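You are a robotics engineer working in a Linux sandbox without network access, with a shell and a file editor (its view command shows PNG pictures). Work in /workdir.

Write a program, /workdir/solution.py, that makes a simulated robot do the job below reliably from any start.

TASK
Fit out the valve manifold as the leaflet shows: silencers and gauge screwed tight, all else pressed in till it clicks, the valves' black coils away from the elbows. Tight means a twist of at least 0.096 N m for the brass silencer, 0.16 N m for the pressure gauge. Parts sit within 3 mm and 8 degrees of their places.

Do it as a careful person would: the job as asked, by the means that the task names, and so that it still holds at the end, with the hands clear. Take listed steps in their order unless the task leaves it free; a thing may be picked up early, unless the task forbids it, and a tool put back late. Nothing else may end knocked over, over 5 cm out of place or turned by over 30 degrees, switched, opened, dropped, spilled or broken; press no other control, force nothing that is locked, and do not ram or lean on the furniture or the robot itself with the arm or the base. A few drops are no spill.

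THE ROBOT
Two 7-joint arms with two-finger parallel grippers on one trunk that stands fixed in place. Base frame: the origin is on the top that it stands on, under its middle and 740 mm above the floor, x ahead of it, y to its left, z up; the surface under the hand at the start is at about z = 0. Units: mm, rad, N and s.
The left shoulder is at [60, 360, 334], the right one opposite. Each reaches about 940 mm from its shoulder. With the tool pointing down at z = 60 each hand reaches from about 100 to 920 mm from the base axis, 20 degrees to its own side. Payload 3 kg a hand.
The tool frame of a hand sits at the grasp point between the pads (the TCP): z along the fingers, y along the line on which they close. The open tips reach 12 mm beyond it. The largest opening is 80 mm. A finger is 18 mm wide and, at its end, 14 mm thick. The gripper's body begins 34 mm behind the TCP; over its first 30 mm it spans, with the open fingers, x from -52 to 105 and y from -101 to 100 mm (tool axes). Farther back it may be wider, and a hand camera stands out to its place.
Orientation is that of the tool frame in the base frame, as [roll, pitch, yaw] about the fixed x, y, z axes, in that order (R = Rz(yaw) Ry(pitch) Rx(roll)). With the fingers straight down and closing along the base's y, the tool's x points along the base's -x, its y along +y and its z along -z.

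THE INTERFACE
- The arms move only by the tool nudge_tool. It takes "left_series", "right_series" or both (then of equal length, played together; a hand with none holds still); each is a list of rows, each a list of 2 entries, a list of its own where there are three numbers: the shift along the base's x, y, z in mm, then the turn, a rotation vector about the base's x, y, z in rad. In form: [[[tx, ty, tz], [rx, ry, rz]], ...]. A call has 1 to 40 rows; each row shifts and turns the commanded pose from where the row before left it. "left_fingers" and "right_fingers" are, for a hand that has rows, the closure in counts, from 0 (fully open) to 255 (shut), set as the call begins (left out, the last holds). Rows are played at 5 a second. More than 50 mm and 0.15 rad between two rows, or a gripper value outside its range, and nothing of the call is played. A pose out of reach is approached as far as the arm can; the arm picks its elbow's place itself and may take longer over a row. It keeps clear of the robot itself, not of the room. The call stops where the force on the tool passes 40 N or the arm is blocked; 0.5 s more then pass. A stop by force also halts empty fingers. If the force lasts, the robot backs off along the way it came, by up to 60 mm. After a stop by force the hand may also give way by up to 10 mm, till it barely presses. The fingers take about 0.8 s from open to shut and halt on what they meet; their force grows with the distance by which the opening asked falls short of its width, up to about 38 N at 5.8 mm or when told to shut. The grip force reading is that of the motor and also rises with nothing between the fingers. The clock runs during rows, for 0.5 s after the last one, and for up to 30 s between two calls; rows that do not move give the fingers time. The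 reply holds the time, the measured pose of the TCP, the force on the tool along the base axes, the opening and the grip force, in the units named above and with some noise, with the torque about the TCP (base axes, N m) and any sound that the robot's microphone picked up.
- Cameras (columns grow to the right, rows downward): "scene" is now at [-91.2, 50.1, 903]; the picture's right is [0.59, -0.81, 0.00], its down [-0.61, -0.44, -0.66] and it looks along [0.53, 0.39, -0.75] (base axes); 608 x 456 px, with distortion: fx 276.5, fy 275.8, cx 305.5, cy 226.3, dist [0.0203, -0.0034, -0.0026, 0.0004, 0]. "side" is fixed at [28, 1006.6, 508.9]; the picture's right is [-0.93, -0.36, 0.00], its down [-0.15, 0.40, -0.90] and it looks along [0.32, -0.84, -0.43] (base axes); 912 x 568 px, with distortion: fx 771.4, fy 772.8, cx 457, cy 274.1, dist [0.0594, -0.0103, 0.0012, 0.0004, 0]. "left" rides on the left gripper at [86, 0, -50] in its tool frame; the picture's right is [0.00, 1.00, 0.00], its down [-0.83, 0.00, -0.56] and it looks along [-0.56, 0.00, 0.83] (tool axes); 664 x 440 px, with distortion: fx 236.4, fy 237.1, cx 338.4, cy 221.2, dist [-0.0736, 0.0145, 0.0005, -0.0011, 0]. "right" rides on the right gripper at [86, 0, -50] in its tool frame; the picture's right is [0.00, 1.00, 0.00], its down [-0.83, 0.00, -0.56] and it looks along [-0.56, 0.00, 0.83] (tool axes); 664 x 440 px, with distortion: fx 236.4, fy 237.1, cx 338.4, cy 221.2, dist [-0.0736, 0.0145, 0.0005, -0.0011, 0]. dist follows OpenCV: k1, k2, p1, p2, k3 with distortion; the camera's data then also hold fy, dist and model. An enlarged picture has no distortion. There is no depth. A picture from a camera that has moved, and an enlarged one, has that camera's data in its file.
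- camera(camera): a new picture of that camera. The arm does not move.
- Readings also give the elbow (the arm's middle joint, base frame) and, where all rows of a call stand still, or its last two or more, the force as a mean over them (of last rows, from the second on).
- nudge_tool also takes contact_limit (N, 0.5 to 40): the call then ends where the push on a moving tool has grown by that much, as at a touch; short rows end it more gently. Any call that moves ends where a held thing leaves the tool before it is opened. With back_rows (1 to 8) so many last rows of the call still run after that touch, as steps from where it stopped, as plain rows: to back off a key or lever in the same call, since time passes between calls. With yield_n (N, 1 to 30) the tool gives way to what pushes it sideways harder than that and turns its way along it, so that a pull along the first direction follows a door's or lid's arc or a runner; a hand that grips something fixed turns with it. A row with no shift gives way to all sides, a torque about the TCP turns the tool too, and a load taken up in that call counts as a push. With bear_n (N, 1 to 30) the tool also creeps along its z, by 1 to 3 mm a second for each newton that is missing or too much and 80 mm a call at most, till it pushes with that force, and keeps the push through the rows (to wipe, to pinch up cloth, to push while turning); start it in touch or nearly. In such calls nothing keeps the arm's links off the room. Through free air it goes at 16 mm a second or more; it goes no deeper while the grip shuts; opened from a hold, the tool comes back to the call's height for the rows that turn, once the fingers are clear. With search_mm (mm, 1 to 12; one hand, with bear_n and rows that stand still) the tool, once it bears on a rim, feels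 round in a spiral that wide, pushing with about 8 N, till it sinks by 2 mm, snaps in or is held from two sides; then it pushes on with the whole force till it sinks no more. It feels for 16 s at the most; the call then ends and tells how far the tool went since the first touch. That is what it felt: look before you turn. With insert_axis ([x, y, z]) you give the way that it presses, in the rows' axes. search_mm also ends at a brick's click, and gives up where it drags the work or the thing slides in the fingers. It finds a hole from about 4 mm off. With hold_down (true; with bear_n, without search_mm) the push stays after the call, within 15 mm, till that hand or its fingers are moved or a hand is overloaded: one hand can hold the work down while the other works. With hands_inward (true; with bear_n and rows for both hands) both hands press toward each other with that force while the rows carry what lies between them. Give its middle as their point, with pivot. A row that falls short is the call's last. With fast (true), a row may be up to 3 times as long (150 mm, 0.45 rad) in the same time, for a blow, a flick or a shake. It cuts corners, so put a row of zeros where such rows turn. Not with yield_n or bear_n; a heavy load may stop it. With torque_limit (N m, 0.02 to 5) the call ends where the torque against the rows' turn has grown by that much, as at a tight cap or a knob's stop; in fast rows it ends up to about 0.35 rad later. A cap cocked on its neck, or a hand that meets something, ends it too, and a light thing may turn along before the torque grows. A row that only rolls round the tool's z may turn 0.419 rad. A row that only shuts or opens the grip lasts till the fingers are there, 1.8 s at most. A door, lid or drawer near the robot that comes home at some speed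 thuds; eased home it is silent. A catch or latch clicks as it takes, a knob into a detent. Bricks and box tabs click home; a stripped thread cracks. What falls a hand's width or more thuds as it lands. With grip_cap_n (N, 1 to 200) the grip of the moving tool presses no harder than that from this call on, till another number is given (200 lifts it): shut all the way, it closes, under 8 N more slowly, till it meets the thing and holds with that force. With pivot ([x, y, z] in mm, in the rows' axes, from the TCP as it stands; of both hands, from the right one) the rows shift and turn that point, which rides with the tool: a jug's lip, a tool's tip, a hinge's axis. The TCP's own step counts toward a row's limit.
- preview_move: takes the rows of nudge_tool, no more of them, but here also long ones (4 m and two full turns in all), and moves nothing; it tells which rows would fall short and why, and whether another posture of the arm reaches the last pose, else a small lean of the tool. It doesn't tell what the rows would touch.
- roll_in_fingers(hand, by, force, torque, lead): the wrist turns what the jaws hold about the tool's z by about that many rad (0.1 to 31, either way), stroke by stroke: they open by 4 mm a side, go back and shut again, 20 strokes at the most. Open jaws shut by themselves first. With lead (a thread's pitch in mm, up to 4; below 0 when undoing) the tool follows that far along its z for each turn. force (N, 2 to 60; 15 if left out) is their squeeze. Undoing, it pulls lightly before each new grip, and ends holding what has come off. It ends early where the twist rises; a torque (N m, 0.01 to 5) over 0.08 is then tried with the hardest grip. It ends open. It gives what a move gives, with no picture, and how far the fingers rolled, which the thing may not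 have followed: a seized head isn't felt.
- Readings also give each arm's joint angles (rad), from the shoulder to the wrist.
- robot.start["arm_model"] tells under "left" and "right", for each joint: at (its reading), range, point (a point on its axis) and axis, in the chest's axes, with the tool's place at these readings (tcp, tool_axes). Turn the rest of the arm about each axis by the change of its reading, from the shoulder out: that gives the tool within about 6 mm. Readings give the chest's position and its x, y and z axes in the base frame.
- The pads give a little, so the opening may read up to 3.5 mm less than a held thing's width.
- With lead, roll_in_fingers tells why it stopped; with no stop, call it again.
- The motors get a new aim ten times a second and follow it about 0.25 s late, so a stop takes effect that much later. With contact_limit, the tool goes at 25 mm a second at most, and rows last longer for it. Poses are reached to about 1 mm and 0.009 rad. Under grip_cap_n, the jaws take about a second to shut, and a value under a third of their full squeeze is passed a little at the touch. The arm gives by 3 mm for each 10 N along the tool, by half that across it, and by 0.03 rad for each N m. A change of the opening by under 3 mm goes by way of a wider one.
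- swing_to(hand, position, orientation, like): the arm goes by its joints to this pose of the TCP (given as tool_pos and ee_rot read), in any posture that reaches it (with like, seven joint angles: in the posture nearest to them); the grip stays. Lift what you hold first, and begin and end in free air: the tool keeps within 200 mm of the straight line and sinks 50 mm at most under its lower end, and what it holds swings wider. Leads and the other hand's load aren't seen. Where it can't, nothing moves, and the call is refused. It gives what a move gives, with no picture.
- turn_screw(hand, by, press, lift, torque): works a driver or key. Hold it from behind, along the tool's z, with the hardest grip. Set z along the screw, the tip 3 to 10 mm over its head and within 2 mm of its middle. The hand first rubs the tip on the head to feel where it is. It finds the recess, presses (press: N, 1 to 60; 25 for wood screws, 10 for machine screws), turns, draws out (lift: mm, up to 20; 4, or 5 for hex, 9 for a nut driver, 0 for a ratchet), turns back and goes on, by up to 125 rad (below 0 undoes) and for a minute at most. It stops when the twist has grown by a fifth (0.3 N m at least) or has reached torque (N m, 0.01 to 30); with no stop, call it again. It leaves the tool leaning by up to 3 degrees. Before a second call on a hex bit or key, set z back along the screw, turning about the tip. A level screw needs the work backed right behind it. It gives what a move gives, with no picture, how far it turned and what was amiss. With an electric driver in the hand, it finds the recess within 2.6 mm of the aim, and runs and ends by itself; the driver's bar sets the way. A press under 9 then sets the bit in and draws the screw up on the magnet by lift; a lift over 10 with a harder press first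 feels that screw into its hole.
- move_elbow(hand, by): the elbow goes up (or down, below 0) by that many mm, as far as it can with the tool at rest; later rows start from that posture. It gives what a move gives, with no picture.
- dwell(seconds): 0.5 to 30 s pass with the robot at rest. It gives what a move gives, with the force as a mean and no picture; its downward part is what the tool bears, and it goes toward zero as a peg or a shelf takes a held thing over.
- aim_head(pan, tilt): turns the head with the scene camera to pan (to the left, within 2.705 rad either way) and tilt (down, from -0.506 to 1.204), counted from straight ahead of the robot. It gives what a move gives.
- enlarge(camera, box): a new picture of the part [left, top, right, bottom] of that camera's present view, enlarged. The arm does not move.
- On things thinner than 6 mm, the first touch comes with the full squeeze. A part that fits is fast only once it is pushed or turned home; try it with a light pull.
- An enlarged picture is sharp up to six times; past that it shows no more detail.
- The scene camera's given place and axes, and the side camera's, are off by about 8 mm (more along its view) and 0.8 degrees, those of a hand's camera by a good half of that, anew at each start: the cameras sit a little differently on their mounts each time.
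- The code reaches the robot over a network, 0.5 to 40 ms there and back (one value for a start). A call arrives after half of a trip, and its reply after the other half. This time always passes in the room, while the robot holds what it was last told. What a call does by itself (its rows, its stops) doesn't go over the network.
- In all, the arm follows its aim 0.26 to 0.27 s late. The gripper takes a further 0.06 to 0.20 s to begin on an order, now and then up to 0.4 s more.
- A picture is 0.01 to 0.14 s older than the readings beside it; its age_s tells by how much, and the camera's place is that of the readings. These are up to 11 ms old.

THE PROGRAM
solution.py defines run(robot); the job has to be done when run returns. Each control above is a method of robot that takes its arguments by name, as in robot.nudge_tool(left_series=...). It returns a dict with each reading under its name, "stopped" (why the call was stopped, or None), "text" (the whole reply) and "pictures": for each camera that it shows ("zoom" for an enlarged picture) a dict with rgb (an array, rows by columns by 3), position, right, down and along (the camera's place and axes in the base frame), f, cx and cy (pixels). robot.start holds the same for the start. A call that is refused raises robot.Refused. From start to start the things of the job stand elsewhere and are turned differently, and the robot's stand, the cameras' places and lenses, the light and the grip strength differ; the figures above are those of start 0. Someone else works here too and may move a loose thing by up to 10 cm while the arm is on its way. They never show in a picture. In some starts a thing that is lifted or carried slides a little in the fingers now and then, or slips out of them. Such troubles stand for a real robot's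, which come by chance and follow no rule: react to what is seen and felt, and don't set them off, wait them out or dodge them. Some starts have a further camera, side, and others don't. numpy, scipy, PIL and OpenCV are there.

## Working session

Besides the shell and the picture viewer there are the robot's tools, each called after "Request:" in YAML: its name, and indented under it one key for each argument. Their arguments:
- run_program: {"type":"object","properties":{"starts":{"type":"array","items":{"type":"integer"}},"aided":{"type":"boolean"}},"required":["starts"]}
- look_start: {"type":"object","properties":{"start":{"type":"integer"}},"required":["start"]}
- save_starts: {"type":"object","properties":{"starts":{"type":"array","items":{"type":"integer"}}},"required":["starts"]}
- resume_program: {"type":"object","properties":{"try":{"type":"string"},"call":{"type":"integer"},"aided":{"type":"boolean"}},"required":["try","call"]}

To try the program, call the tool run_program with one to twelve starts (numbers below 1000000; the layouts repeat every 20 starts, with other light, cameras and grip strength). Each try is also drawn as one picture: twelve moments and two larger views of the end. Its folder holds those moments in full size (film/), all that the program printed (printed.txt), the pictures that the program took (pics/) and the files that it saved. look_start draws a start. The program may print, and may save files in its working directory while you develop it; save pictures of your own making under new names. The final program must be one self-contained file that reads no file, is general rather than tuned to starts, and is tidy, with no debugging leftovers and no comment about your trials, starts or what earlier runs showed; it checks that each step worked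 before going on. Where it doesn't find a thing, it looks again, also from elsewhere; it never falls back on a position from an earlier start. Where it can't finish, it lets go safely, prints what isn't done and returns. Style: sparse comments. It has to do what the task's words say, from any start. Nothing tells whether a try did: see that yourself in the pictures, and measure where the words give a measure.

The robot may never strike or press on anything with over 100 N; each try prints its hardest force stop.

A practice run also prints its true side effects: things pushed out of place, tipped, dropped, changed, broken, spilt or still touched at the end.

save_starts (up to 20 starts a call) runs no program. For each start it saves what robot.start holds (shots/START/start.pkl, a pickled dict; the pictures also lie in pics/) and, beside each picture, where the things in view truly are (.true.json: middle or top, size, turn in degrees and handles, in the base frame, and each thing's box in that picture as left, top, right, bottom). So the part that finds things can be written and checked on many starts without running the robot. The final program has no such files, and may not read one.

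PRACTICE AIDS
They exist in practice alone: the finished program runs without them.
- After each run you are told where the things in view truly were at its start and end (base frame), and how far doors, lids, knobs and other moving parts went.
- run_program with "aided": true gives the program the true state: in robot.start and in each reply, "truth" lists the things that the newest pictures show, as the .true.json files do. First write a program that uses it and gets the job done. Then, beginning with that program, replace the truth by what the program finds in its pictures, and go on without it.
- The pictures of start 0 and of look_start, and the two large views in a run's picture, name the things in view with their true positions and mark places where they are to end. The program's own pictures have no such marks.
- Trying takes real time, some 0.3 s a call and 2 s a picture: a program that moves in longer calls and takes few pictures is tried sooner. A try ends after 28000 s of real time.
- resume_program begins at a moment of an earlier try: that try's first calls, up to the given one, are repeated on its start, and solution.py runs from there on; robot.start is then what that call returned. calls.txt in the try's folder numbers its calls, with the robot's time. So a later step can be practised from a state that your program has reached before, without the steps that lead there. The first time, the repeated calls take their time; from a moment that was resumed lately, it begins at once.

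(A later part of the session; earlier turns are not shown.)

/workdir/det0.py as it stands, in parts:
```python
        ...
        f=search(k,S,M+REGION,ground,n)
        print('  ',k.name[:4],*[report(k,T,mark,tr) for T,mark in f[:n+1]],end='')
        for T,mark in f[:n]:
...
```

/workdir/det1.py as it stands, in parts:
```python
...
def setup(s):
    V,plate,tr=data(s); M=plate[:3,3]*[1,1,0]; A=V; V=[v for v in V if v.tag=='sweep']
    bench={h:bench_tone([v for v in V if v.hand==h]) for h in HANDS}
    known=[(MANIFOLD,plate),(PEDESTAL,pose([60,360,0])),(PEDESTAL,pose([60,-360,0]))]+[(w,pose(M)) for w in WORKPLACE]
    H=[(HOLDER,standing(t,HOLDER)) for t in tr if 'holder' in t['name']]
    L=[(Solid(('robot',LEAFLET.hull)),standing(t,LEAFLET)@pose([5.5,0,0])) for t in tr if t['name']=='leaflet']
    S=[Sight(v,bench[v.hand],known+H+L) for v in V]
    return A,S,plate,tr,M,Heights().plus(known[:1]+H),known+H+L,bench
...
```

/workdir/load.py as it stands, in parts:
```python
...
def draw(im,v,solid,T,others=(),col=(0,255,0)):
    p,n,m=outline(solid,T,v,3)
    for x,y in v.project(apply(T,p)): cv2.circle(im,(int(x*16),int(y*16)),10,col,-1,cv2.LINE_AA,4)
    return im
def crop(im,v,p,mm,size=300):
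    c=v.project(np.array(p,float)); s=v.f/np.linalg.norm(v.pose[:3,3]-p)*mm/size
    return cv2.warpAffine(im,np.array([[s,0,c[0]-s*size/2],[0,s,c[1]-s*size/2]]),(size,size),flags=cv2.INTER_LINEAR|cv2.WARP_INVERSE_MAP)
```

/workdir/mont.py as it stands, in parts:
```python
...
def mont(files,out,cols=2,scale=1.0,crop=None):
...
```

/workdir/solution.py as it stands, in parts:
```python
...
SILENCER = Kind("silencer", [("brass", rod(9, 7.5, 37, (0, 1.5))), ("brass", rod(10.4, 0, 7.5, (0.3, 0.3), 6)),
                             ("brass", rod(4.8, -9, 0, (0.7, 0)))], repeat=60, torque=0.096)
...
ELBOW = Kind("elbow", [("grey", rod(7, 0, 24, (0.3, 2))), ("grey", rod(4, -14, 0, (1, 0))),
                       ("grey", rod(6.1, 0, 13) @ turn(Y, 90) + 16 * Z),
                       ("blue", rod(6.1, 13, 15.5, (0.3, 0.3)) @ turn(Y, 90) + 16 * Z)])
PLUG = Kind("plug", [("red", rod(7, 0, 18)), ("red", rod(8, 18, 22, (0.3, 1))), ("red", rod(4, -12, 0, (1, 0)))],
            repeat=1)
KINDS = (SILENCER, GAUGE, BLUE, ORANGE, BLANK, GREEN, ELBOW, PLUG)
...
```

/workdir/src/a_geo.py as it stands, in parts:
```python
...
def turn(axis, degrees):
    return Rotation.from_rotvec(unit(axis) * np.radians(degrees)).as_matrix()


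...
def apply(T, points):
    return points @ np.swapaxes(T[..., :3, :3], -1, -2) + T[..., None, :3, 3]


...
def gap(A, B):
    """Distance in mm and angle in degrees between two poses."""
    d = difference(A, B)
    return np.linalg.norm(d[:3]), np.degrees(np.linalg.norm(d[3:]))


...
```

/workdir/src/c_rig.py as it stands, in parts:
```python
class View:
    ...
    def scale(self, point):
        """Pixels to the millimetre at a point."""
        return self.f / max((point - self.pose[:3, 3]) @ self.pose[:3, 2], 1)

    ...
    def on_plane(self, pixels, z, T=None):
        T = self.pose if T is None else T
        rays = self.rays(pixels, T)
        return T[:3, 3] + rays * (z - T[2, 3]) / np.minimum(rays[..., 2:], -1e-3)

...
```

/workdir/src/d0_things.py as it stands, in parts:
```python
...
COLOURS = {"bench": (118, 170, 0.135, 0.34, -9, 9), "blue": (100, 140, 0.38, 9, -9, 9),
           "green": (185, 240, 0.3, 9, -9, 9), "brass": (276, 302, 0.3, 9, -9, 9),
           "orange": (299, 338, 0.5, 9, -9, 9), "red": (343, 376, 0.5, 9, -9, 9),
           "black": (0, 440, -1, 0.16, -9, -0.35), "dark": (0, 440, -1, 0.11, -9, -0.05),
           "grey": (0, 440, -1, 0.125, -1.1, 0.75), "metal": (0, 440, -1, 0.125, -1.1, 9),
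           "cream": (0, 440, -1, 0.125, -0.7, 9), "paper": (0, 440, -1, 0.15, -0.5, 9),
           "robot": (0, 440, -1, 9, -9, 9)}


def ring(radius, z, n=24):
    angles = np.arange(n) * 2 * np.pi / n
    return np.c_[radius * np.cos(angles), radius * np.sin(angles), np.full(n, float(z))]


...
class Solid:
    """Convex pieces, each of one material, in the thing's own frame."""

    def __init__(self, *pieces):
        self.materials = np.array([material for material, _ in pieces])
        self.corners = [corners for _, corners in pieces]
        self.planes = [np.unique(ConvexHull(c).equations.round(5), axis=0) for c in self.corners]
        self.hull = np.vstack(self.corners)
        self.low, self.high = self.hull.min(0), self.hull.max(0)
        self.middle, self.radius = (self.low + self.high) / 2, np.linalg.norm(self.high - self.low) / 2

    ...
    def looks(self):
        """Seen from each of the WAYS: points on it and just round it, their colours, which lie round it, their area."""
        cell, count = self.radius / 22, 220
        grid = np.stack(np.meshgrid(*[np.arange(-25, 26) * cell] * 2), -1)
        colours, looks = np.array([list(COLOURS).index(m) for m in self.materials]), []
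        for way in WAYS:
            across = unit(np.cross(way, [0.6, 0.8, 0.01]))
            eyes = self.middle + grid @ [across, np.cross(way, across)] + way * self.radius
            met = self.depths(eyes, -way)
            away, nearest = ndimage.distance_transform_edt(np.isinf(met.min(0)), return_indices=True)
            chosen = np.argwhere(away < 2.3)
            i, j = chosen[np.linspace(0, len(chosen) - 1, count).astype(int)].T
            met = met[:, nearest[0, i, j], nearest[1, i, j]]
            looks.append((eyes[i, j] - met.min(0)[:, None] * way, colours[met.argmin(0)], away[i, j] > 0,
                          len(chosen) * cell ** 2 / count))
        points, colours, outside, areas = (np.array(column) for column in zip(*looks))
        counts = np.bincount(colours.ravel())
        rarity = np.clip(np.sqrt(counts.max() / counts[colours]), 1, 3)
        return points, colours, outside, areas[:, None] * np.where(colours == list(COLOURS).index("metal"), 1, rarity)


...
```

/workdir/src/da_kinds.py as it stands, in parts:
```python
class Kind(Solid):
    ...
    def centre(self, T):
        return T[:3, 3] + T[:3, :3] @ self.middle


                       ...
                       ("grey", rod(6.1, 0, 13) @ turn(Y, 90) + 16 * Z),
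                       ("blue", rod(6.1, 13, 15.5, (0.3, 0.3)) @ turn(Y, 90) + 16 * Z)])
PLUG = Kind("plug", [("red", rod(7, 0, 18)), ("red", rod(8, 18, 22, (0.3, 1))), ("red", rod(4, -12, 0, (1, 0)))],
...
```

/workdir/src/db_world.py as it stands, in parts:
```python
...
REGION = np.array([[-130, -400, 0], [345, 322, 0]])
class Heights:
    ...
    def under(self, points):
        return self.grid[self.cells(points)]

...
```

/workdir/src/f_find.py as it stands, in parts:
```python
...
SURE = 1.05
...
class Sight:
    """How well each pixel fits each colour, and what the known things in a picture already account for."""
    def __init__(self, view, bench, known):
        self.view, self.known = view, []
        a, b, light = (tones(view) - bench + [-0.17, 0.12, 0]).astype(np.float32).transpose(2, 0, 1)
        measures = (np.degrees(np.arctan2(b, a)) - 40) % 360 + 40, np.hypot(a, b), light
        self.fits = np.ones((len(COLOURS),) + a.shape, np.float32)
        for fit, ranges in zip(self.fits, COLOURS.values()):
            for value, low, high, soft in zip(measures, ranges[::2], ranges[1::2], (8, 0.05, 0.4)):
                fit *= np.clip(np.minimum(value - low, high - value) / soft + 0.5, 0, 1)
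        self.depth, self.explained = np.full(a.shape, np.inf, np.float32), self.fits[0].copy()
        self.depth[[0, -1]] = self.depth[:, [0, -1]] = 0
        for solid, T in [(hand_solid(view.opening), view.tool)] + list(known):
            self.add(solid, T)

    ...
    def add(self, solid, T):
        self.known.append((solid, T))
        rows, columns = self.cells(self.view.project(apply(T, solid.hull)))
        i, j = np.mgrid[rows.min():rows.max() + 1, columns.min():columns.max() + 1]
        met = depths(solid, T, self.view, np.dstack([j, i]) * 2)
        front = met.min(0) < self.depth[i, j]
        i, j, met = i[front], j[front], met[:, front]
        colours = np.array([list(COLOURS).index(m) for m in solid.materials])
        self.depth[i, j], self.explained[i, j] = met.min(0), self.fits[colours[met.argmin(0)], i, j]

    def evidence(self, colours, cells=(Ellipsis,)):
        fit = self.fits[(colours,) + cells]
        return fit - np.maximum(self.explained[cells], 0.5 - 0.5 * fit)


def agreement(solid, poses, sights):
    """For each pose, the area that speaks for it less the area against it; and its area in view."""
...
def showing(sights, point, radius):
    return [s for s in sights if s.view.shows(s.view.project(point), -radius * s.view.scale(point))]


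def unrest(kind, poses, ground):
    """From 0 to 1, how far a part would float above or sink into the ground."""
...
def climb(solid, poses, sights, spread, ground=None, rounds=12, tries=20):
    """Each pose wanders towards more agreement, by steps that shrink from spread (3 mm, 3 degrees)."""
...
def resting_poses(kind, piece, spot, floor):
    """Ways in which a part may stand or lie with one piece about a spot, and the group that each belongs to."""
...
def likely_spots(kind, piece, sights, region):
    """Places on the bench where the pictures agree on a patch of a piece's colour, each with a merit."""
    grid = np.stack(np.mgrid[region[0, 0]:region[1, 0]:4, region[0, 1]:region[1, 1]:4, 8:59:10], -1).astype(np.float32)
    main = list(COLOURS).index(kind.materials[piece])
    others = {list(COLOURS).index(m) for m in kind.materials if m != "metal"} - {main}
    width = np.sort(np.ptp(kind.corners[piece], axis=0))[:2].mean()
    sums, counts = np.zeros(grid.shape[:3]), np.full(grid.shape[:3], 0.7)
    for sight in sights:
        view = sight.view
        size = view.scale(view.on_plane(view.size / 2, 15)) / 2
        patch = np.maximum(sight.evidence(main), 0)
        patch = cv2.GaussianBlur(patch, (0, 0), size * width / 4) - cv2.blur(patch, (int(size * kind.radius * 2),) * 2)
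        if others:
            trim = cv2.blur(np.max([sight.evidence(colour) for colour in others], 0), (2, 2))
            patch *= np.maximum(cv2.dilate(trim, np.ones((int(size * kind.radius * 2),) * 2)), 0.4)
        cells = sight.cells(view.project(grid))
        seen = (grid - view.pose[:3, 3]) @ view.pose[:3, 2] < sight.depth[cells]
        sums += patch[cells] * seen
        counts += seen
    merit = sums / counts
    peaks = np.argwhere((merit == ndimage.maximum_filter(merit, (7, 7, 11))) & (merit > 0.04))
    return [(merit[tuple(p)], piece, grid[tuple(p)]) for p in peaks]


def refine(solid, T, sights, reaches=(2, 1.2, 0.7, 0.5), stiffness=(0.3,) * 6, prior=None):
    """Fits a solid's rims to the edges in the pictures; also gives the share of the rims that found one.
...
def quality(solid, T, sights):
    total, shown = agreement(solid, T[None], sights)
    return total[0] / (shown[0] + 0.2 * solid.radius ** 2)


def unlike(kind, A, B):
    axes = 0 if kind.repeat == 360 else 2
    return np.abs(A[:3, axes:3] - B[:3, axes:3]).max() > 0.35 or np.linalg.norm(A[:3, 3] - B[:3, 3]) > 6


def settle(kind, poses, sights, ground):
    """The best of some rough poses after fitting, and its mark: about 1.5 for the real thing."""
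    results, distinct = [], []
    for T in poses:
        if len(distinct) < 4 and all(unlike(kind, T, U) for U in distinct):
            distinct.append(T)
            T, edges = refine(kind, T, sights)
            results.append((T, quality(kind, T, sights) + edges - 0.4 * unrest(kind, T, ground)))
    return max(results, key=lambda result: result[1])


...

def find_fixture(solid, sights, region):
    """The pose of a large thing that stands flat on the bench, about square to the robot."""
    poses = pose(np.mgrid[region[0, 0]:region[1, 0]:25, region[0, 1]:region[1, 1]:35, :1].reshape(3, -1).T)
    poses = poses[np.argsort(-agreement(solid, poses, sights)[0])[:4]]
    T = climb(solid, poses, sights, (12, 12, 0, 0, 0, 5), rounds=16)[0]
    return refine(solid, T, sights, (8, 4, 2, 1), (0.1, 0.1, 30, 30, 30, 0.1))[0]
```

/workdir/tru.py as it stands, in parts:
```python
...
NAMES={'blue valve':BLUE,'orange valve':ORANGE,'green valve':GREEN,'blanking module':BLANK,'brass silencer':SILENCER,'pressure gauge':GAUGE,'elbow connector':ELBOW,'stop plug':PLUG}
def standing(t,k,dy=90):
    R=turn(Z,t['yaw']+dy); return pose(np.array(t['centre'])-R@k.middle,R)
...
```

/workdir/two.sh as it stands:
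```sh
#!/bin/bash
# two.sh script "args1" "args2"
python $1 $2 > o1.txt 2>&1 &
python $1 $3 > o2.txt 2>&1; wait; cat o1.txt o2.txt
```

```bash
cd /workdir; cat > det2.py <<'E'
from det1 import *
ims=[]
for s,name,near in ((22,'orange valve',None),(28,'elbow connector',None),(20,'blanking module',None),(34,'blanking module',None)):
    A,S,plate,tr,M,ground,_,_=setup(s)
    out=pickle.load(open(f'found{s}.pkl','rb'))[0]; k=NAMES[name]
    F=[T for n,T in out if n==k.name]
    t=max([t for t in tr if t['name']==name],key=lambda t:min(np.linalg.norm(k.centre(T)-t['centre']) for T in F)); print(t,M)
    c=np.array(t['centre']); T=standing(t,k); near=showing(S,c,k.radius/2); print(quality(k,T,near),refine(k,T,near)[1],len(near))
    row=[crop(bgr(x.view),x.view,c,100,200) for x in near][:7]
    ims+=row+[np.zeros((200,200,3),np.uint8)]*(7-len(row))
mont(ims,'v/a.png',7)
E
python det2.py
```

```text
{'name': 'orange valve', 'centre': [308.0, 374.0, 27.0], 'size': [18.0, 56.0, 54.0], 'yaw': -4.0, 'tilt': 0, 'foot_top_z': [0.0, 54.0]} [249.8  150.11   0.  ]
0.4908573008961049 0.694620253164557 12
{'name': 'elbow connector', 'centre': [432.0, 103.0, 25.0], 'size': [14.0, 20.0, 38.0], 'yaw': 94.0, 'tilt': 5, 'foot_top_z': [5.0, 45.0]} [250.06 249.92   0.  ]
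-0.09241929125883878 0.82 6
{'name': 'blanking module', 'centre': [455.0, 347.0, 23.0], 'size': [18.0, 56.0, 30.0], 'yaw': -90.0, 'tilt': 0, 'foot_top_z': [8.0, 38.0]} [299.89 300.07   0.  ]
0.5068242094681065 0.7088 9
{'name': 'blanking module', 'centre': [478.0, 427.0, 15.0], 'size': [18.0, 56.0, 30.0], 'yaw': 115.0, 'tilt': 0, 'foot_top_z': [0.0, 30.0]} [299.82 149.93   0.  ]
0.7368403440198773 0.8104477611940298 6
```

View /workdir/v/a.png

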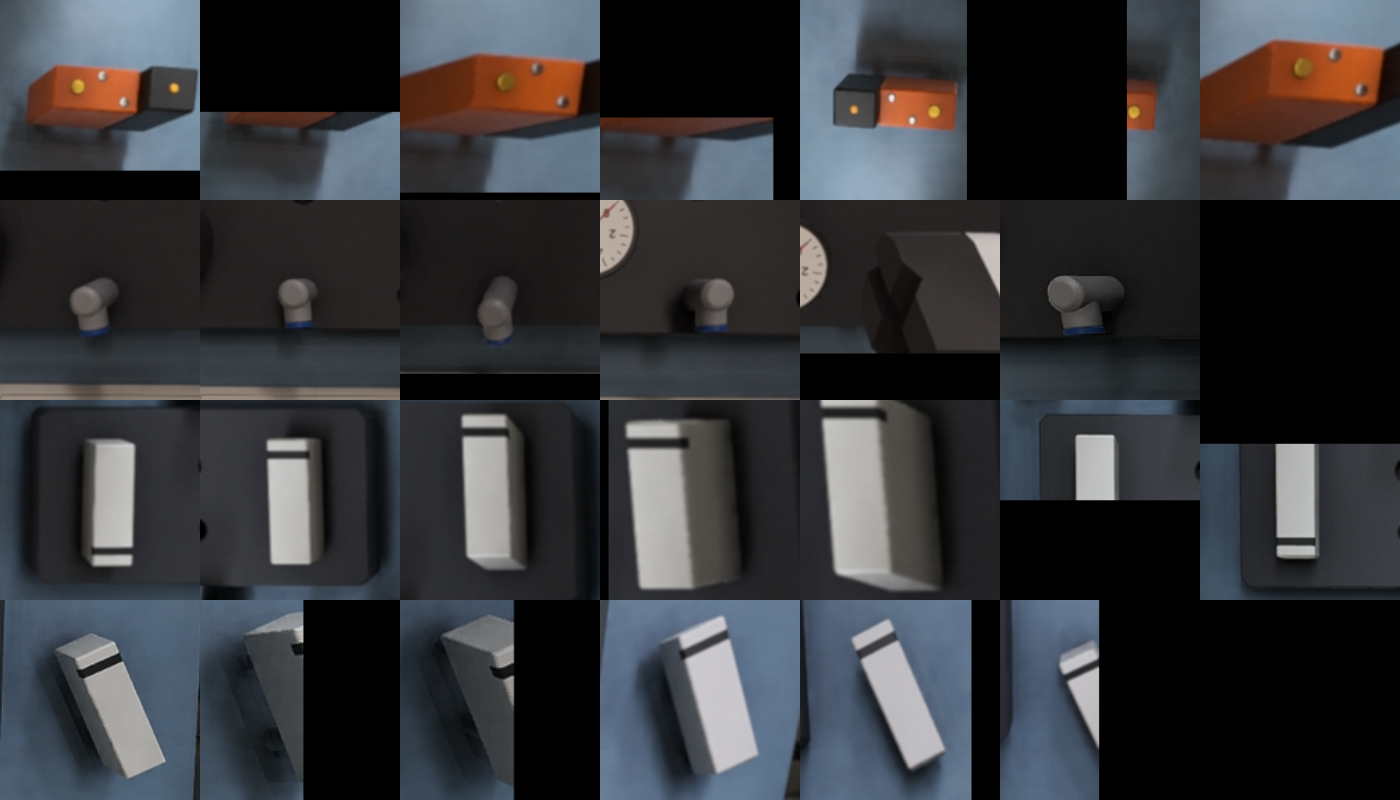

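```bash
cd /workdir; cat > det2.py <<'E'
from det1 import *
for s,name in ((22,'orange valve'),(34,'blanking module')):
    A,S,plate,tr,M,ground,_,_=setup(s); kind=k=NAMES[name]
    t=[t for t in tr if t['name']==name][0]; T=standing(t,k)
    sp=sorted(likely_spots(k,0,S,M+REGION),key=lambda s:-s[0]); print([(round(float(m),2),p) for m,_,p in sp[:4]],apply(T,k.corners[0].mean(0)[None]))
    spot=min([p for _,_,p in sp],key=lambda p:np.linalg.norm(p-t['centre']))
    near = showing(S, spot, kind.radius / 2)
    poses, groups = resting_poses(kind, 0, spot, ground.under(spot + ring(8, 0, 6)).max())
    scores, shown = agreement(kind, poses, near)
    order = np.argsort(-scores + 0.1 * shown * unrest(kind, poses, ground))
    firsts = order[np.sort(np.unique(groups[order], return_index=True)[1])]
    print([(int(groups[i]),int(scores[i]),int(gap(poses[i],T)[1])) for i in firsts[:20]],agreement(k,T[None],near))
    P = climb(kind, poses[firsts[:10]], near, (3, 3, 3, 8, 8, 10), ground)
    print([(int(a),int(gap(p,T)[0]),int(gap(p,T)[1])) for a,p in zip(agreement(k,P,near)[0],P)])
E
python det2.py
```

```text
[(0.62, array([307.8 , 358.11,  28.  ], dtype=float32)), (0.05, array([ 411.8 , -129.89,   38.  ], dtype=float32))] [[307.3  364.02  29.  ]]
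[(30, 7570, 123), (36, 7250, 123), (31, 6123, 112), (20, 5772, 125), (37, 4968, 112), (0, 4754, 6), (14, 4767, 109), (15, 4135, 93), (1, 3993, 13), (27, 3198, 170), (3, 2713, 126), (21, 2535, 93), (11, 2185, 133), (24, 1990, 90), (25, 1973, 90), (26, 1862, 175), (7, 2978, 180), (6, 3063, 180), (9, 1480, 61), (5, 3162, 180)] (array([6899.3]), array([13736.82]))
[(9550, 30, 125), (9310, 29, 122), (8823, 26, 114), (8281, 15, 122), (8221, 16, 127), (8088, 25, 125), (7841, 14, 121), (7347, 37, 162), (7263, 2, 6), (7245, 3, 7)]
[(0.63, array([373.82,  69.93,  18.  ], dtype=float32)), (0.61, array([ 237.82, -166.07,    8.  ], dtype=float32)), (0.6, array([ 293.82, -218.07,    8.  ], dtype=float32)), (0.58, array([ 293.82, -166.07,    8.  ], dtype=float32))] [[478.   427.    20.95]]
[(23, 1720, 60), (15, 1585, 175), (39, 1541, 90), (4, 1515, 179), (13, 1526, 60), (21, 1441, 175), (6, 1430, 179), (31, 1220, 176), (29, 1206, 90), (37, 1162, 176), (2, 1023, 4), (10, 979, 64), (8, 976, 167), (0, 970, 175), (17, 808, 141), (16, 790, 61), (9, 782, 73), (18, 755, 158), (32, 680, 95), (26, 641, 92)] (array([4204.63]), array([5417.89]))
[(3626, 31, 172), (3511, 30, 177), (3303, 30, 173), (3114, 9, 164), (3005, 5, 42), (2979, 14, 90), (2885, 4, 102), (2688, 11, 57), (2686, 25, 173), (2395, 22, 179)]
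```

```bash
cd /workdir; cat > det2.py <<'E'
from det1 import *
ims=[]
for s,name in ((22,'orange valve'),):
    A,S,plate,tr,M,ground,_,_=setup(s); kind=k=NAMES[name]
    t=[t for t in tr if t['name']==name][0]; T=standing(t,k); c=k.centre(T)
    F=[U for n,U in pickle.load(open(f'found{s}.pkl','rb'))[0] if n==k.name][0]
    near=showing(S,c,k.radius/2); print([(int(agreement(k,T[None],[x])[0][0]),int(agreement(k,F[None],[x])[0][0])) for x in near])
    near=[x for x in near if agreement(k,T[None],[x])[1][0]>700][:8]
    ims+=[crop(draw(draw(bgr(x.view),x.view,k,T),x.view,k,F,col=(255,0,255)),x.view,c,110,200) for x in near]
    for col in('orange','black'):
        for x in near:
            e=cv2.resize(x.evidence(list(COLOURS).index(col)),None,fx=2,fy=2); ims.append(crop(cv2.cvtColor((e*127+128).astype(np.uint8),cv2.COLOR_GRAY2BGR),x.view,c,110,200))
mont(ims,'v/a.png',len(near))
E
python det2.py
```

```text
[(810, 943), (126, 841), (540, 595), (-44, 788), (881, 979), (202, 121), (877, 1321), (692, 501), (770, 776), (404, 621), (952, 1039), (686, -746)]
```

View /workdir/v/a.png

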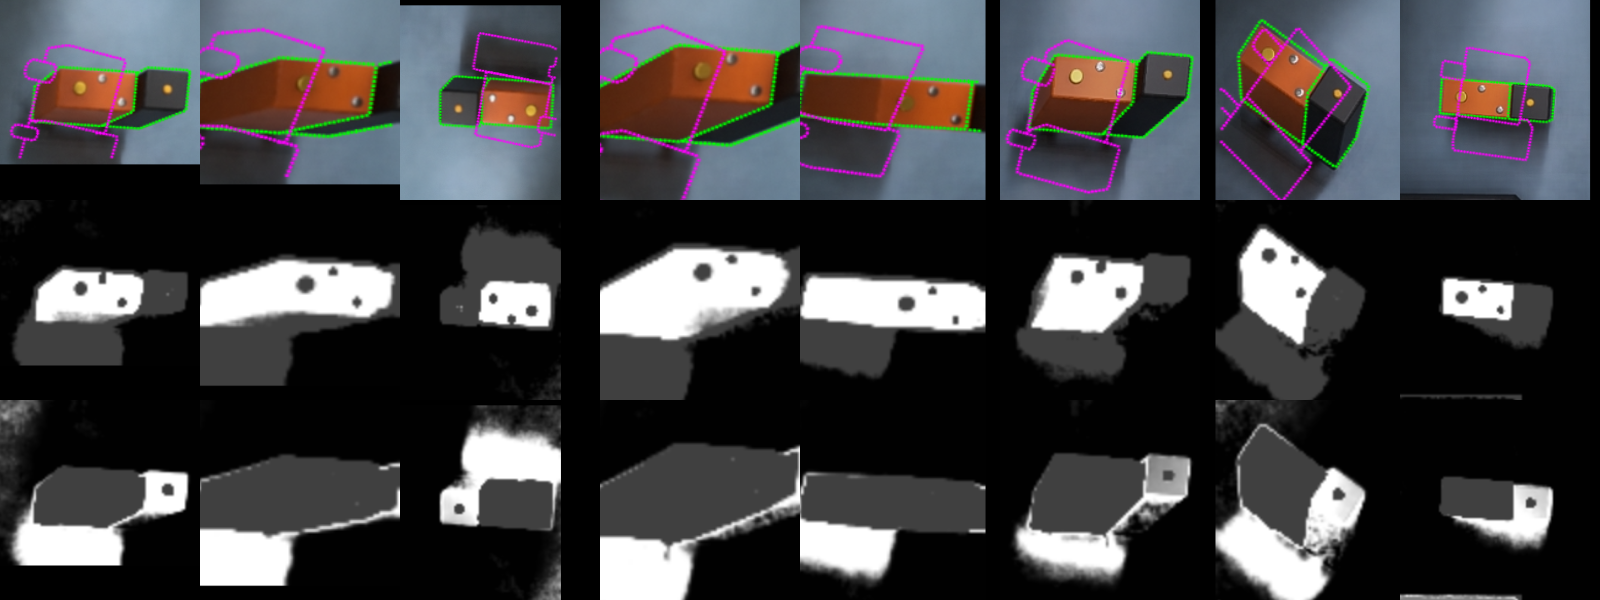

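```bash
cd /workdir; python - <<'E'
s=open('src/d0_things.py').read()
s=s.replace('''"robot": (0, 440, -1, 9, -9, 9)}
''','''"robot": (0, 440, -1, 9, -9, 9)}
TINT = {name: number for number, name in enumerate(COLOURS)}
''')
s=s.replace('''        colours, looks = np.array([list(COLOURS).index(m) for m in self.materials]), []
''','''        looks = []
''').replace("colours[met.argmin(0)], away","self.tints[met.argmin(0)], away")
s=s.replace('''        self.materials = np.array([material for material, _ in pieces])
''','''        self.tints = np.array([TINT[colour] for colour, _ in pieces])
''')
s=s.replace('''        return points, colours, outside, areas[:, None] * np.where(colours == list(COLOURS).index("metal"), 1, rarity)''','''        # Shadows look black and much looks like metal.
        trust = np.select([colours == TINT["metal"], colours == TINT["black"]], [0.7, rarity * rarity / 3], rarity)
        return points, colours, outside, areas[:, None] * trust''')
s=s.replace("solid.materials","solid.tints").replace('"""Convex pieces, each of one material,','"""Convex pieces, each of one colour,')
open('src/d0_things.py','w').write(s)
s=open('src/f_find.py').read()
s=s.replace('''        colours = np.array([list(COLOURS).index(m) for m in solid.materials])
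''','').replace("self.fits[colours[met.argmin(0)], i, j]","self.fits[solid.tints[met.argmin(0)], i, j]")
s=s.replace('''    main = list(COLOURS).index(kind.materials[piece])
    others = {list(COLOURS).index(m) for m in kind.materials if m != "metal"} - {main}
''','''    main = kind.tints[piece]
    others = set(kind.tints) - {main, TINT["metal"]}
''')
s=s.replace('''        self.depth, self.explained =''','''        deep = np.clip((-1.1 - light) / 0.3, 0, 1) * (measures[1] < 0.33)
        self.fits[TINT["black"]] = np.maximum(self.fits[TINT["black"]], deep)
        self.fits[TINT["bench"]] *= 1 - 0.6 * deep
        # What is small and stands out from a holder or from the manifold is no part of it.
        window = np.ones((int(11 * min(view.scale(view.on_plane(view.size / 2, 20)), 6)) | 1,) * 2)
        light = cv2.blur(light, (3, 3))
        for colour, way in (("dark", cv2.MORPH_TOPHAT), ("metal", cv2.MORPH_BLACKHAT)):
            self.fits[TINT[colour]] *= np.clip(2 - cv2.morphologyEx(light, way, window) / 0.25, 0, 1)
        self.depth, self.explained =''')
a=s.index('def settle('); b=s.index('def find_fixture(')
s=s[:a]+'''def mark(kind, T, sights, ground, **options):
    """A pose after fitting, and its mark: about 1.4 for the real thing."""
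    T, edges = refine(kind, T, sights, **options)
    return T, quality(kind, T, sights) + edges - 0.4 * unrest(kind, T, ground)


def distinct(kind, poses):
    kept = []
    for T in poses:
        if all(unlike(kind, T, U) for U in kept):
            kept.append(T)
    return kept


def examine(kind, piece, spot, sights, ground, effort):
    """The best pose, with its mark, for a part that has one piece at about a spot."""
    poses, groups = resting_poses(kind, piece, spot, ground.under(spot + ring(8, 0, 6)).max())
    scores, shown = agreement(kind, poses, sights)
    order = np.argsort(-scores + 0.1 * shown * unrest(kind, poses, ground))
    firsts = order[np.sort(np.unique(groups[order], return_index=True)[1])]
    firsts = firsts[(np.arange(len(firsts)) < 3 * effort) | (groups[firsts] < 4)]
    poses = climb(kind, poses[firsts], sights, (4, 4, 0, 0, 0, 12), ground, rounds=8, tries=14)
    if quality(kind, poses[0], sights) < 0.08:
        return poses[0], 0
    upright = [T for T in poses if T[2, 2] > 0.99][:2]
    freed = climb(kind, poses[:2 * effort], sights, (2, 2, 2, 8, 8, 6), ground, rounds=10, tries=16)
    poses = distinct(kind, upright) + distinct(kind, freed)[:effort]
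    fitted = sorted((mark(kind, T, sights, ground, reaches=(2, 1.2)) for T in poses), key=lambda f: -f[1])
    return max((mark(kind, T, sights, ground, reaches=(1.2, 0.7, 0.5)) for T, _ in fitted[:2]), key=lambda f: f[1])


def search(kind, sights, region, ground, count):
    """Where in a region of the bench count parts of a kind may be, as poses with their marks, the best first."""
    spots = [spot for piece in kind.cues for spot in likely_spots(kind, piece, sights, region)]
    found = []
    for _, piece, spot in sorted(spots, key=lambda spot: -spot[0])[:8 + 6 * count]:
        sure = [T for T, merit in found if merit > SURE]
        if len(sure) < count and all(np.linalg.norm(kind.centre(T) - spot) > kind.radius for T in sure):
            found.append(examine(kind, piece, spot, showing(sights, spot, kind.radius / 2), ground, 3))
    kept = []
    for T, merit in sorted(found, key=lambda f: -f[1]):
        if all(np.linalg.norm(kind.centre(T) - kind.centre(U)) > max(kind.radius / 2, 14) for U, _ in kept):
            kept.append((T, merit))
    return kept


'''+s[b:]
open('src/f_find.py','w').write(s)
s=open('src/da_kinds.py').read()
s=s.replace("@ turn(Y, 90) + 16 * Z)])","@ turn(Y, 90) + 16 * Z)], cues=(0, 3))")
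open('src/da_kinds.py','w').write(s)
E
sed -i 's/for T,mark in/for T,mk in/g; s/report(k,T,mark,tr) for/report(k,T,mk,tr) for/' det0.py
./two.sh det0.py "20 21 22 25 28" "29 32 33 34 37"
```

```text
== 20 [ 0.5 -1.1] -0.0;[ 0.6 -1.8] -0.0;[0.5 0. ] 0.3;[ 0.1 -0.4] 0.0;8.1
   blue [1.32 d1.3]   oran [1.34 d1.4]   gree [1.06 d0.9]   sile [1.37 d1.2] [1.13 d0.6]   gaug [1.64 d0.3]   plug [1.05 d0.8]   blan [1.23 d0.6] [F:conn 0.00]   elbo [1.47 d1.4] [1.37 d1.3] [1.32 d1.2 t92/90]  40
== 21 [-0.2 -3.9] 0.1;[-0.1 -1.5] -0.1;[-0.3  0.3] 0.1;[-0.2  0.1] 0.0;8.3
   blue [1.52 d1.4]   oran [1.05 d0.5]   gree [1.48 d0.9]   sile [1.27 d2.0] [1.26 d2.1]   gaug [1.64 d0.4]   plug [1.27 d1.0]   blan [1.54 d0.7] [F:conn 0.00]   elbo [1.50 d0.6] [1.42 d1.6] [1.25 d2.6 t66/69]  31
== 22 [ 1.1 -3.5] 0.1;[ 0.2 -0. ] -0.0;[-0.2 -0.2] 0.1;[0.1 0.2] -0.0;11.8
   blue [1.39 d1.6]   oran [1.32 d0.8]   gree [1.47 d0.3]   sile [1.50 d1.3 t91/90] [1.43 d0.5]   gaug [1.44 d0.7 t89/90] [F:modu 0.43]   plug [1.46 d0.4 t86/86]   blan [1.08 d8.5 t90/180]   elbo [1.53 d1.0] [1.39 d1.8] [1.36 d1.2 t83/90]  46
== 25 [0.3 3.5] -0.1;[-0.2 -2.3] 0.0;[-0.2 -0.1] 0.0;[-0.2 -0.1] -0.1;10.1
   blue [1.44 d1.0]   oran [1.33 d1.0]   gree [1.43 d1.0]   sile [1.54 d0.8] [1.23 d2.2]   gaug [1.36 d0.6 t89/90] [F:modu 0.70]   plug [1.39 d0.7]   blan [1.56 d0.8] [F:conn 0.00]   elbo [1.41 d1.2 t90/90] [1.40 d2.5 t89/90] [1.26 d1.8]  36
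== 28 [ 0.3 -1.6] 0.0;[ 1.6 -1.6] 0.5;[ 0.1 -0.5] 0.0;[-0.  -0.2] 0.0;7.3
   blue [1.52 d0.5 t90/90]   oran [1.58 d1.1]   gree [1.47 d0.8]   sile [1.47 d0.9 t90/90] [1.36 d1.6]   gaug [1.61 d0.2] [F:modu 0.49]   plug [1.25 d1.2 t3/0]   blan [1.61 d0.8] [F:roll 0.00]   elbo [1.49 d1.5 t6/5] [1.43 d0.9] [1.33 d1.6]  35
== 29 [ 1.3 -0.6] -0.1;[-0.4 -0.2] -0.1;[-0.3  0.4] -0.0;[-0.1 -0. ] 0.0;7.4
   blue [1.44 d0.3]   oran [1.30 d0.6]   gree [1.16 d0.4]   sile [1.37 d1.1] [1.25 d1.3]   gaug [1.53 d0.6 t57/57]   plug [1.24 d0.5]   blan [1.24 d0.5] [F:roll 0.00]   elbo [1.26 d1.7] [1.20 d1.7 y3] [1.14 d1.4]  38
== 32 [ 0.5 -2.2] 0.1;[ 0.9 -1.9] -0.1;[-0.1 -0. ] -0.1;[ 0.3 -0.2] -0.0;8.2
   blue [1.55 d0.5]   oran [1.32 d1.7]   gree [1.23 d0.6]   sile [1.23 d2.3] [1.22 d1.9]   gaug [1.54 d0.4]   plug [1.33 d0.9 t60/58]   blan [1.21 d0.4] [F:conn 0.00]   elbo [1.42 d1.3] [1.39 d2.3] [1.07 d1.1 t68/69]  29
== 33 [-0.1  0.3] -0.1;[-0.7 -0.1] -0.1;[-0.1  0.1] -0.0;[-0.2 -0. ] -0.3;8.2
   blue [1.41 d1.2]   oran [1.28 d0.9 t90/90]   gree [1.51 d0.5]   sile [1.46 d0.9] [1.27 d0.7]   gaug [1.80 d0.7] [F:modu 0.36]   plug [1.45 d1.3]   blan [1.23 d1.3] [F:conn 0.00]   elbo [1.45 d1.5] [1.44 d1.5] [1.01 d1.1 t92/90] [F:carr 0.80]  65
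== 34 [-0.   0.5] 0.4;[ 0.  -2.2] -0.0;[ 0.2 -0.1] -0.0;[0.  0.2] -0.0;7.9
   blue [1.48 d0.8 t85/86]   oran [1.08 d4.1]   gree [1.38 d0.6]   sile [1.54 d0.9] [1.30 d1.5]   gaug [1.68 d0.3] [F:sile 0.00]   plug [1.55 d0.3]   blan [1.56 d0.2] [F:conn 0.00]   elbo [1.54 d1.5 t91/90] [1.32 d1.3] [1.16 d1.4]  27
== 37 [0.5 0.3] -0.0;[ 0.2 -2.1] -0.0;[ 0.1 -0.3] -0.0;[-0.1  0.1] -0.1;9.0
   blue [1.40 d1.2]   oran [1.17 d1.6]   gree [1.54 d0.4 t90/90]   sile [1.54 d1.0] [1.41 d1.9]   gaug [1.82 d0.5] [F:plug 0.00]   plug [1.52 d0.6]   blan [1.49 d1.1] [F:conn 0.00]   elbo [1.54 d1.0] [1.45 d1.2] [1.37 d1.4]  35
```

```bash
cd /workdir; cat > det3.py <<'E'
from det1 import *
ims=[]
for s in map(int,sys.argv[1:]):
    t0=time.time(); A,S,plate,tr,M,ground,known,bench=setup(s)
    out=pickle.load(open(f'found{s}.pkl','rb'))[0]; K={k.name:k for k in KINDS}; out=[(K[n],T) for n,T in out]
    print('==',s,end=' '); res=[]
    for tag in sorted({v.tag for v in A if v.tag.startswith('near')},key=lambda t:int(t[4:])):
        vs=[v for v in A if v.tag==tag]; t=vs[0].aim; c=np.array(t['centre'])
        k=NAMES.get(t['name']) or {'brass cam':SILENCER,'output flange':PLUG,'ring roller':ELBOW}[t['name']]
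        d=[np.linalg.norm(kk.centre(T)-c) if kk is k else 999 for kk,T in out]; i=int(np.argmin(d)); i=i if d[i]<25 else -1
        N=[Sight(v,bench[v.hand],known+[o for j,o in enumerate(out) if j!=i]) for v in vs]
        spot=apply(out[i][1],k.corners[0].mean(0)[None])[0] if i>=0 else c
        T,m=examine(k,0,spot,N,ground,6)
        if i<0: print(f"F:{t['name'][-4:]} {m:.2f}",end='; '); continue
        e=k.centre(T)-c; tilt=np.degrees(np.arccos(np.clip(T[2,2],-1,1))); dy=(np.degrees(np.arctan2(T[1,0],T[0,0]))-t['yaw']-90+180)%360-180
        print(f"{k.name[:4]} {m:.2f} {e[0]:.1f},{e[1]:.1f},{e[2]:.1f}"+(f" t{tilt:.0f}/{t['tilt']}" if abs(tilt-t['tilt'])>2 else '')+(f" y{dy:.0f}" if k.repeat==360 and t['tilt']<10 and abs(dy)>1.5 else ''),end='; ')
        res.append((k.name,T))
        if np.linalg.norm(e)>1.6 or m<1.1 or abs(tilt-t['tilt'])>3: ims+=[crop(draw(bgr(v),v,k,T),v,c,2.3*k.radius,200) for v in vs]
    print(round(time.time()-t0)); pickle.dump(res,open(f'near{s}.pkl','wb'))
mont(ims,f'v/n{sys.argv[1]}.png',8)
E
./two.sh det3.py "20 21 22 25 28" "29 32 33 34 37"
```

```text
== 20 plug 1.49 0.1,0.4,-0.1; oran 1.56 -0.0,0.0,-0.1; gree 1.52 0.0,-0.2,-0.3; blue 1.65 -0.3,0.3,-0.9; sile 1.54 -0.2,-0.0,-1.2; blan 1.57 0.3,-0.2,0.3; elbo 1.69 0.0,1.0,0.1; sile 1.70 0.2,0.4,-0.9; elbo 1.76 -1.3,1.3,-1.0; elbo 1.26 0.2,1.3,-0.3 y-2; gaug 1.80 -0.1,-0.2,0.1; F:ller 0.56; F:ange 0.94; F: cam 0.62; 24
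== 21 gree 1.62 0.0,0.3,-0.6; oran 1.36 0.3,0.3,-0.4; blue 1.55 -0.1,0.6,-0.7; elbo 1.31 0.4,-1.4,-0.1; blan 1.53 -0.3,-0.3,0.5; elbo 1.58 0.7,-0.5,-0.0; sile 1.46 -0.0,-0.2,-0.6; plug 1.53 -0.7,-0.2,-0.4; elbo 1.33 1.5,-1.0,-1.0 t62/69; gaug 1.78 -0.2,-0.0,-0.7; sile 1.49 -0.2,-0.2,-1.1; F:ller 0.44; F:ange 1.08; 14
== 22 blue 1.35 0.1,0.3,-0.3; oran 1.50 -0.0,0.7,-0.5; gree 1.57 -0.1,-0.0,-0.2; elbo 1.60 0.8,0.8,-0.5; blan 1.13 1.3,5.6,-6.1 t85/180; plug 1.62 0.2,-0.4,0.5; gaug 1.55 0.2,-0.5,-0.4; sile 1.51 1.1,-0.1,-0.4; elbo 1.50 -0.4,-0.9,-0.1; sile 1.14 -0.0,0.1,-0.9; elbo 1.57 1.4,-1.1,0.2; F:ller 0.80; F:ange 0.93; 16
== 25 gree 1.51 0.4,-0.1,-0.9; oran 1.55 -0.2,-0.3,-0.0; plug 1.59 -0.3,0.1,-1.3; blue 1.49 -0.3,0.1,-1.1; elbo 1.46 -1.2,-0.8,-1.1; elbo 1.64 -1.0,-1.1,-1.2; elbo 1.41 -0.4,0.0,0.2; sile 1.58 0.0,0.0,-0.7; blan 1.72 -0.5,-0.3,0.5; gaug 1.53 0.2,0.1,-0.3; sile 1.50 -0.2,0.0,-1.4; F:ller 0.58; F:ange 1.22; 14
== 28 gree 1.54 0.1,0.4,-0.2; oran 1.66 0.2,-0.6,0.1; elbo 1.45 0.2,-1.2,0.2; blue 1.71 -0.3,0.0,-0.0; sile 1.60 -0.6,-0.1,-0.3; elbo 1.49 2.0,0.5,0.1; sile 1.50 0.1,0.3,-1.1; blan 1.77 -0.6,-0.4,-0.3; gaug 1.71 0.5,-0.8,0.1; plug 1.54 0.1,0.3,0.2; elbo 1.59 -0.3,0.8,0.1; F:ller 0.54; F:ange 0.97; 14
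== 29 oran 1.59 0.1,-0.1,0.0; gree 1.69 0.0,0.4,-0.5; blan 1.67 -0.0,0.4,-0.2; plug 1.61 0.3,-0.2,-0.2; elbo 1.67 -0.9,0.9,-0.0; blue 1.62 -0.1,0.0,0.2; gaug 1.66 -0.6,-0.4,0.2; sile 1.56 0.0,-0.1,-0.0; elbo 1.28 -1.1,0.1,0.1; elbo 1.52 -1.1,-1.8,-0.1; sile 1.55 0.1,-0.2,-0.6; F:ller 0.59; F:ange 1.17; 21
== 32 oran 1.44 0.0,0.9,-0.3; gree 1.58 -0.3,0.3,-0.9; blan 1.57 0.4,0.1,0.2; blue 1.62 -0.1,-0.3,-0.6; plug 1.60 -0.2,-0.3,-0.2; elbo 1.47 -1.2,0.5,0.2; elbo 1.58 -0.1,0.3,-0.7; sile 1.56 -0.2,-0.1,-0.4; elbo 1.68 -0.2,-1.4,-0.0; gaug 1.77 0.1,0.0,-0.3; sile 1.51 0.2,0.2,-0.7; F:ller 0.55; F:ange 0.96; 13
== 33 oran 1.52 -0.6,0.3,-0.5; blue 1.61 -0.7,0.1,-0.3; plug 1.65 -0.2,0.0,0.2; blan 1.52 -0.8,0.2,-0.2; elbo 1.76 -0.0,-0.6,-0.8; elbo 1.50 -0.3,0.8,0.1; gree 1.67 0.1,-0.3,-0.2; sile 1.60 -0.1,-0.6,-1.2; sile 1.37 -0.0,-0.3,-1.0; elbo 1.46 -0.9,-1.2,-0.2; gaug 1.75 0.2,-0.5,-0.3; F:ller 0.55; F:ange 0.96; 15
== 34 oran 1.23 -1.1,-0.1,-0.9; blan 1.61 0.0,0.2,-0.3; gree 1.64 0.4,-0.2,-0.0; plug 1.58 0.1,0.0,0.9; blue 1.09 -0.7,0.5,-3.3 t75/86; elbo 1.43 -1.5,-0.7,-1.0; sile 1.67 0.1,0.1,-0.6; elbo 1.43 -2.0,0.7,0.5; elbo 1.46 1.0,-0.9,0.3; gaug 1.74 0.0,-0.0,-0.9; sile 1.52 -0.3,-0.1,-0.9; F:ller 0.56; F:ange 1.16; 12
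== 37 oran 1.42 0.3,-0.0,-0.7; blan 1.68 0.6,-0.3,-0.2; blue 1.38 0.5,-0.0,0.2; gree 1.76 -0.1,0.1,-0.8; elbo 1.58 -0.7,1.5,0.0; plug 1.57 0.1,-0.0,0.1; sile 1.62 0.1,0.2,-0.8; elbo 1.40 0.9,-0.8,0.4; gaug 1.76 -0.1,-0.5,-1.4; sile 1.58 0.0,-0.1,-0.8; elbo 1.49 -0.6,-0.7,-0.3; F:ller 0.52; F:ange 1.06; 14
```

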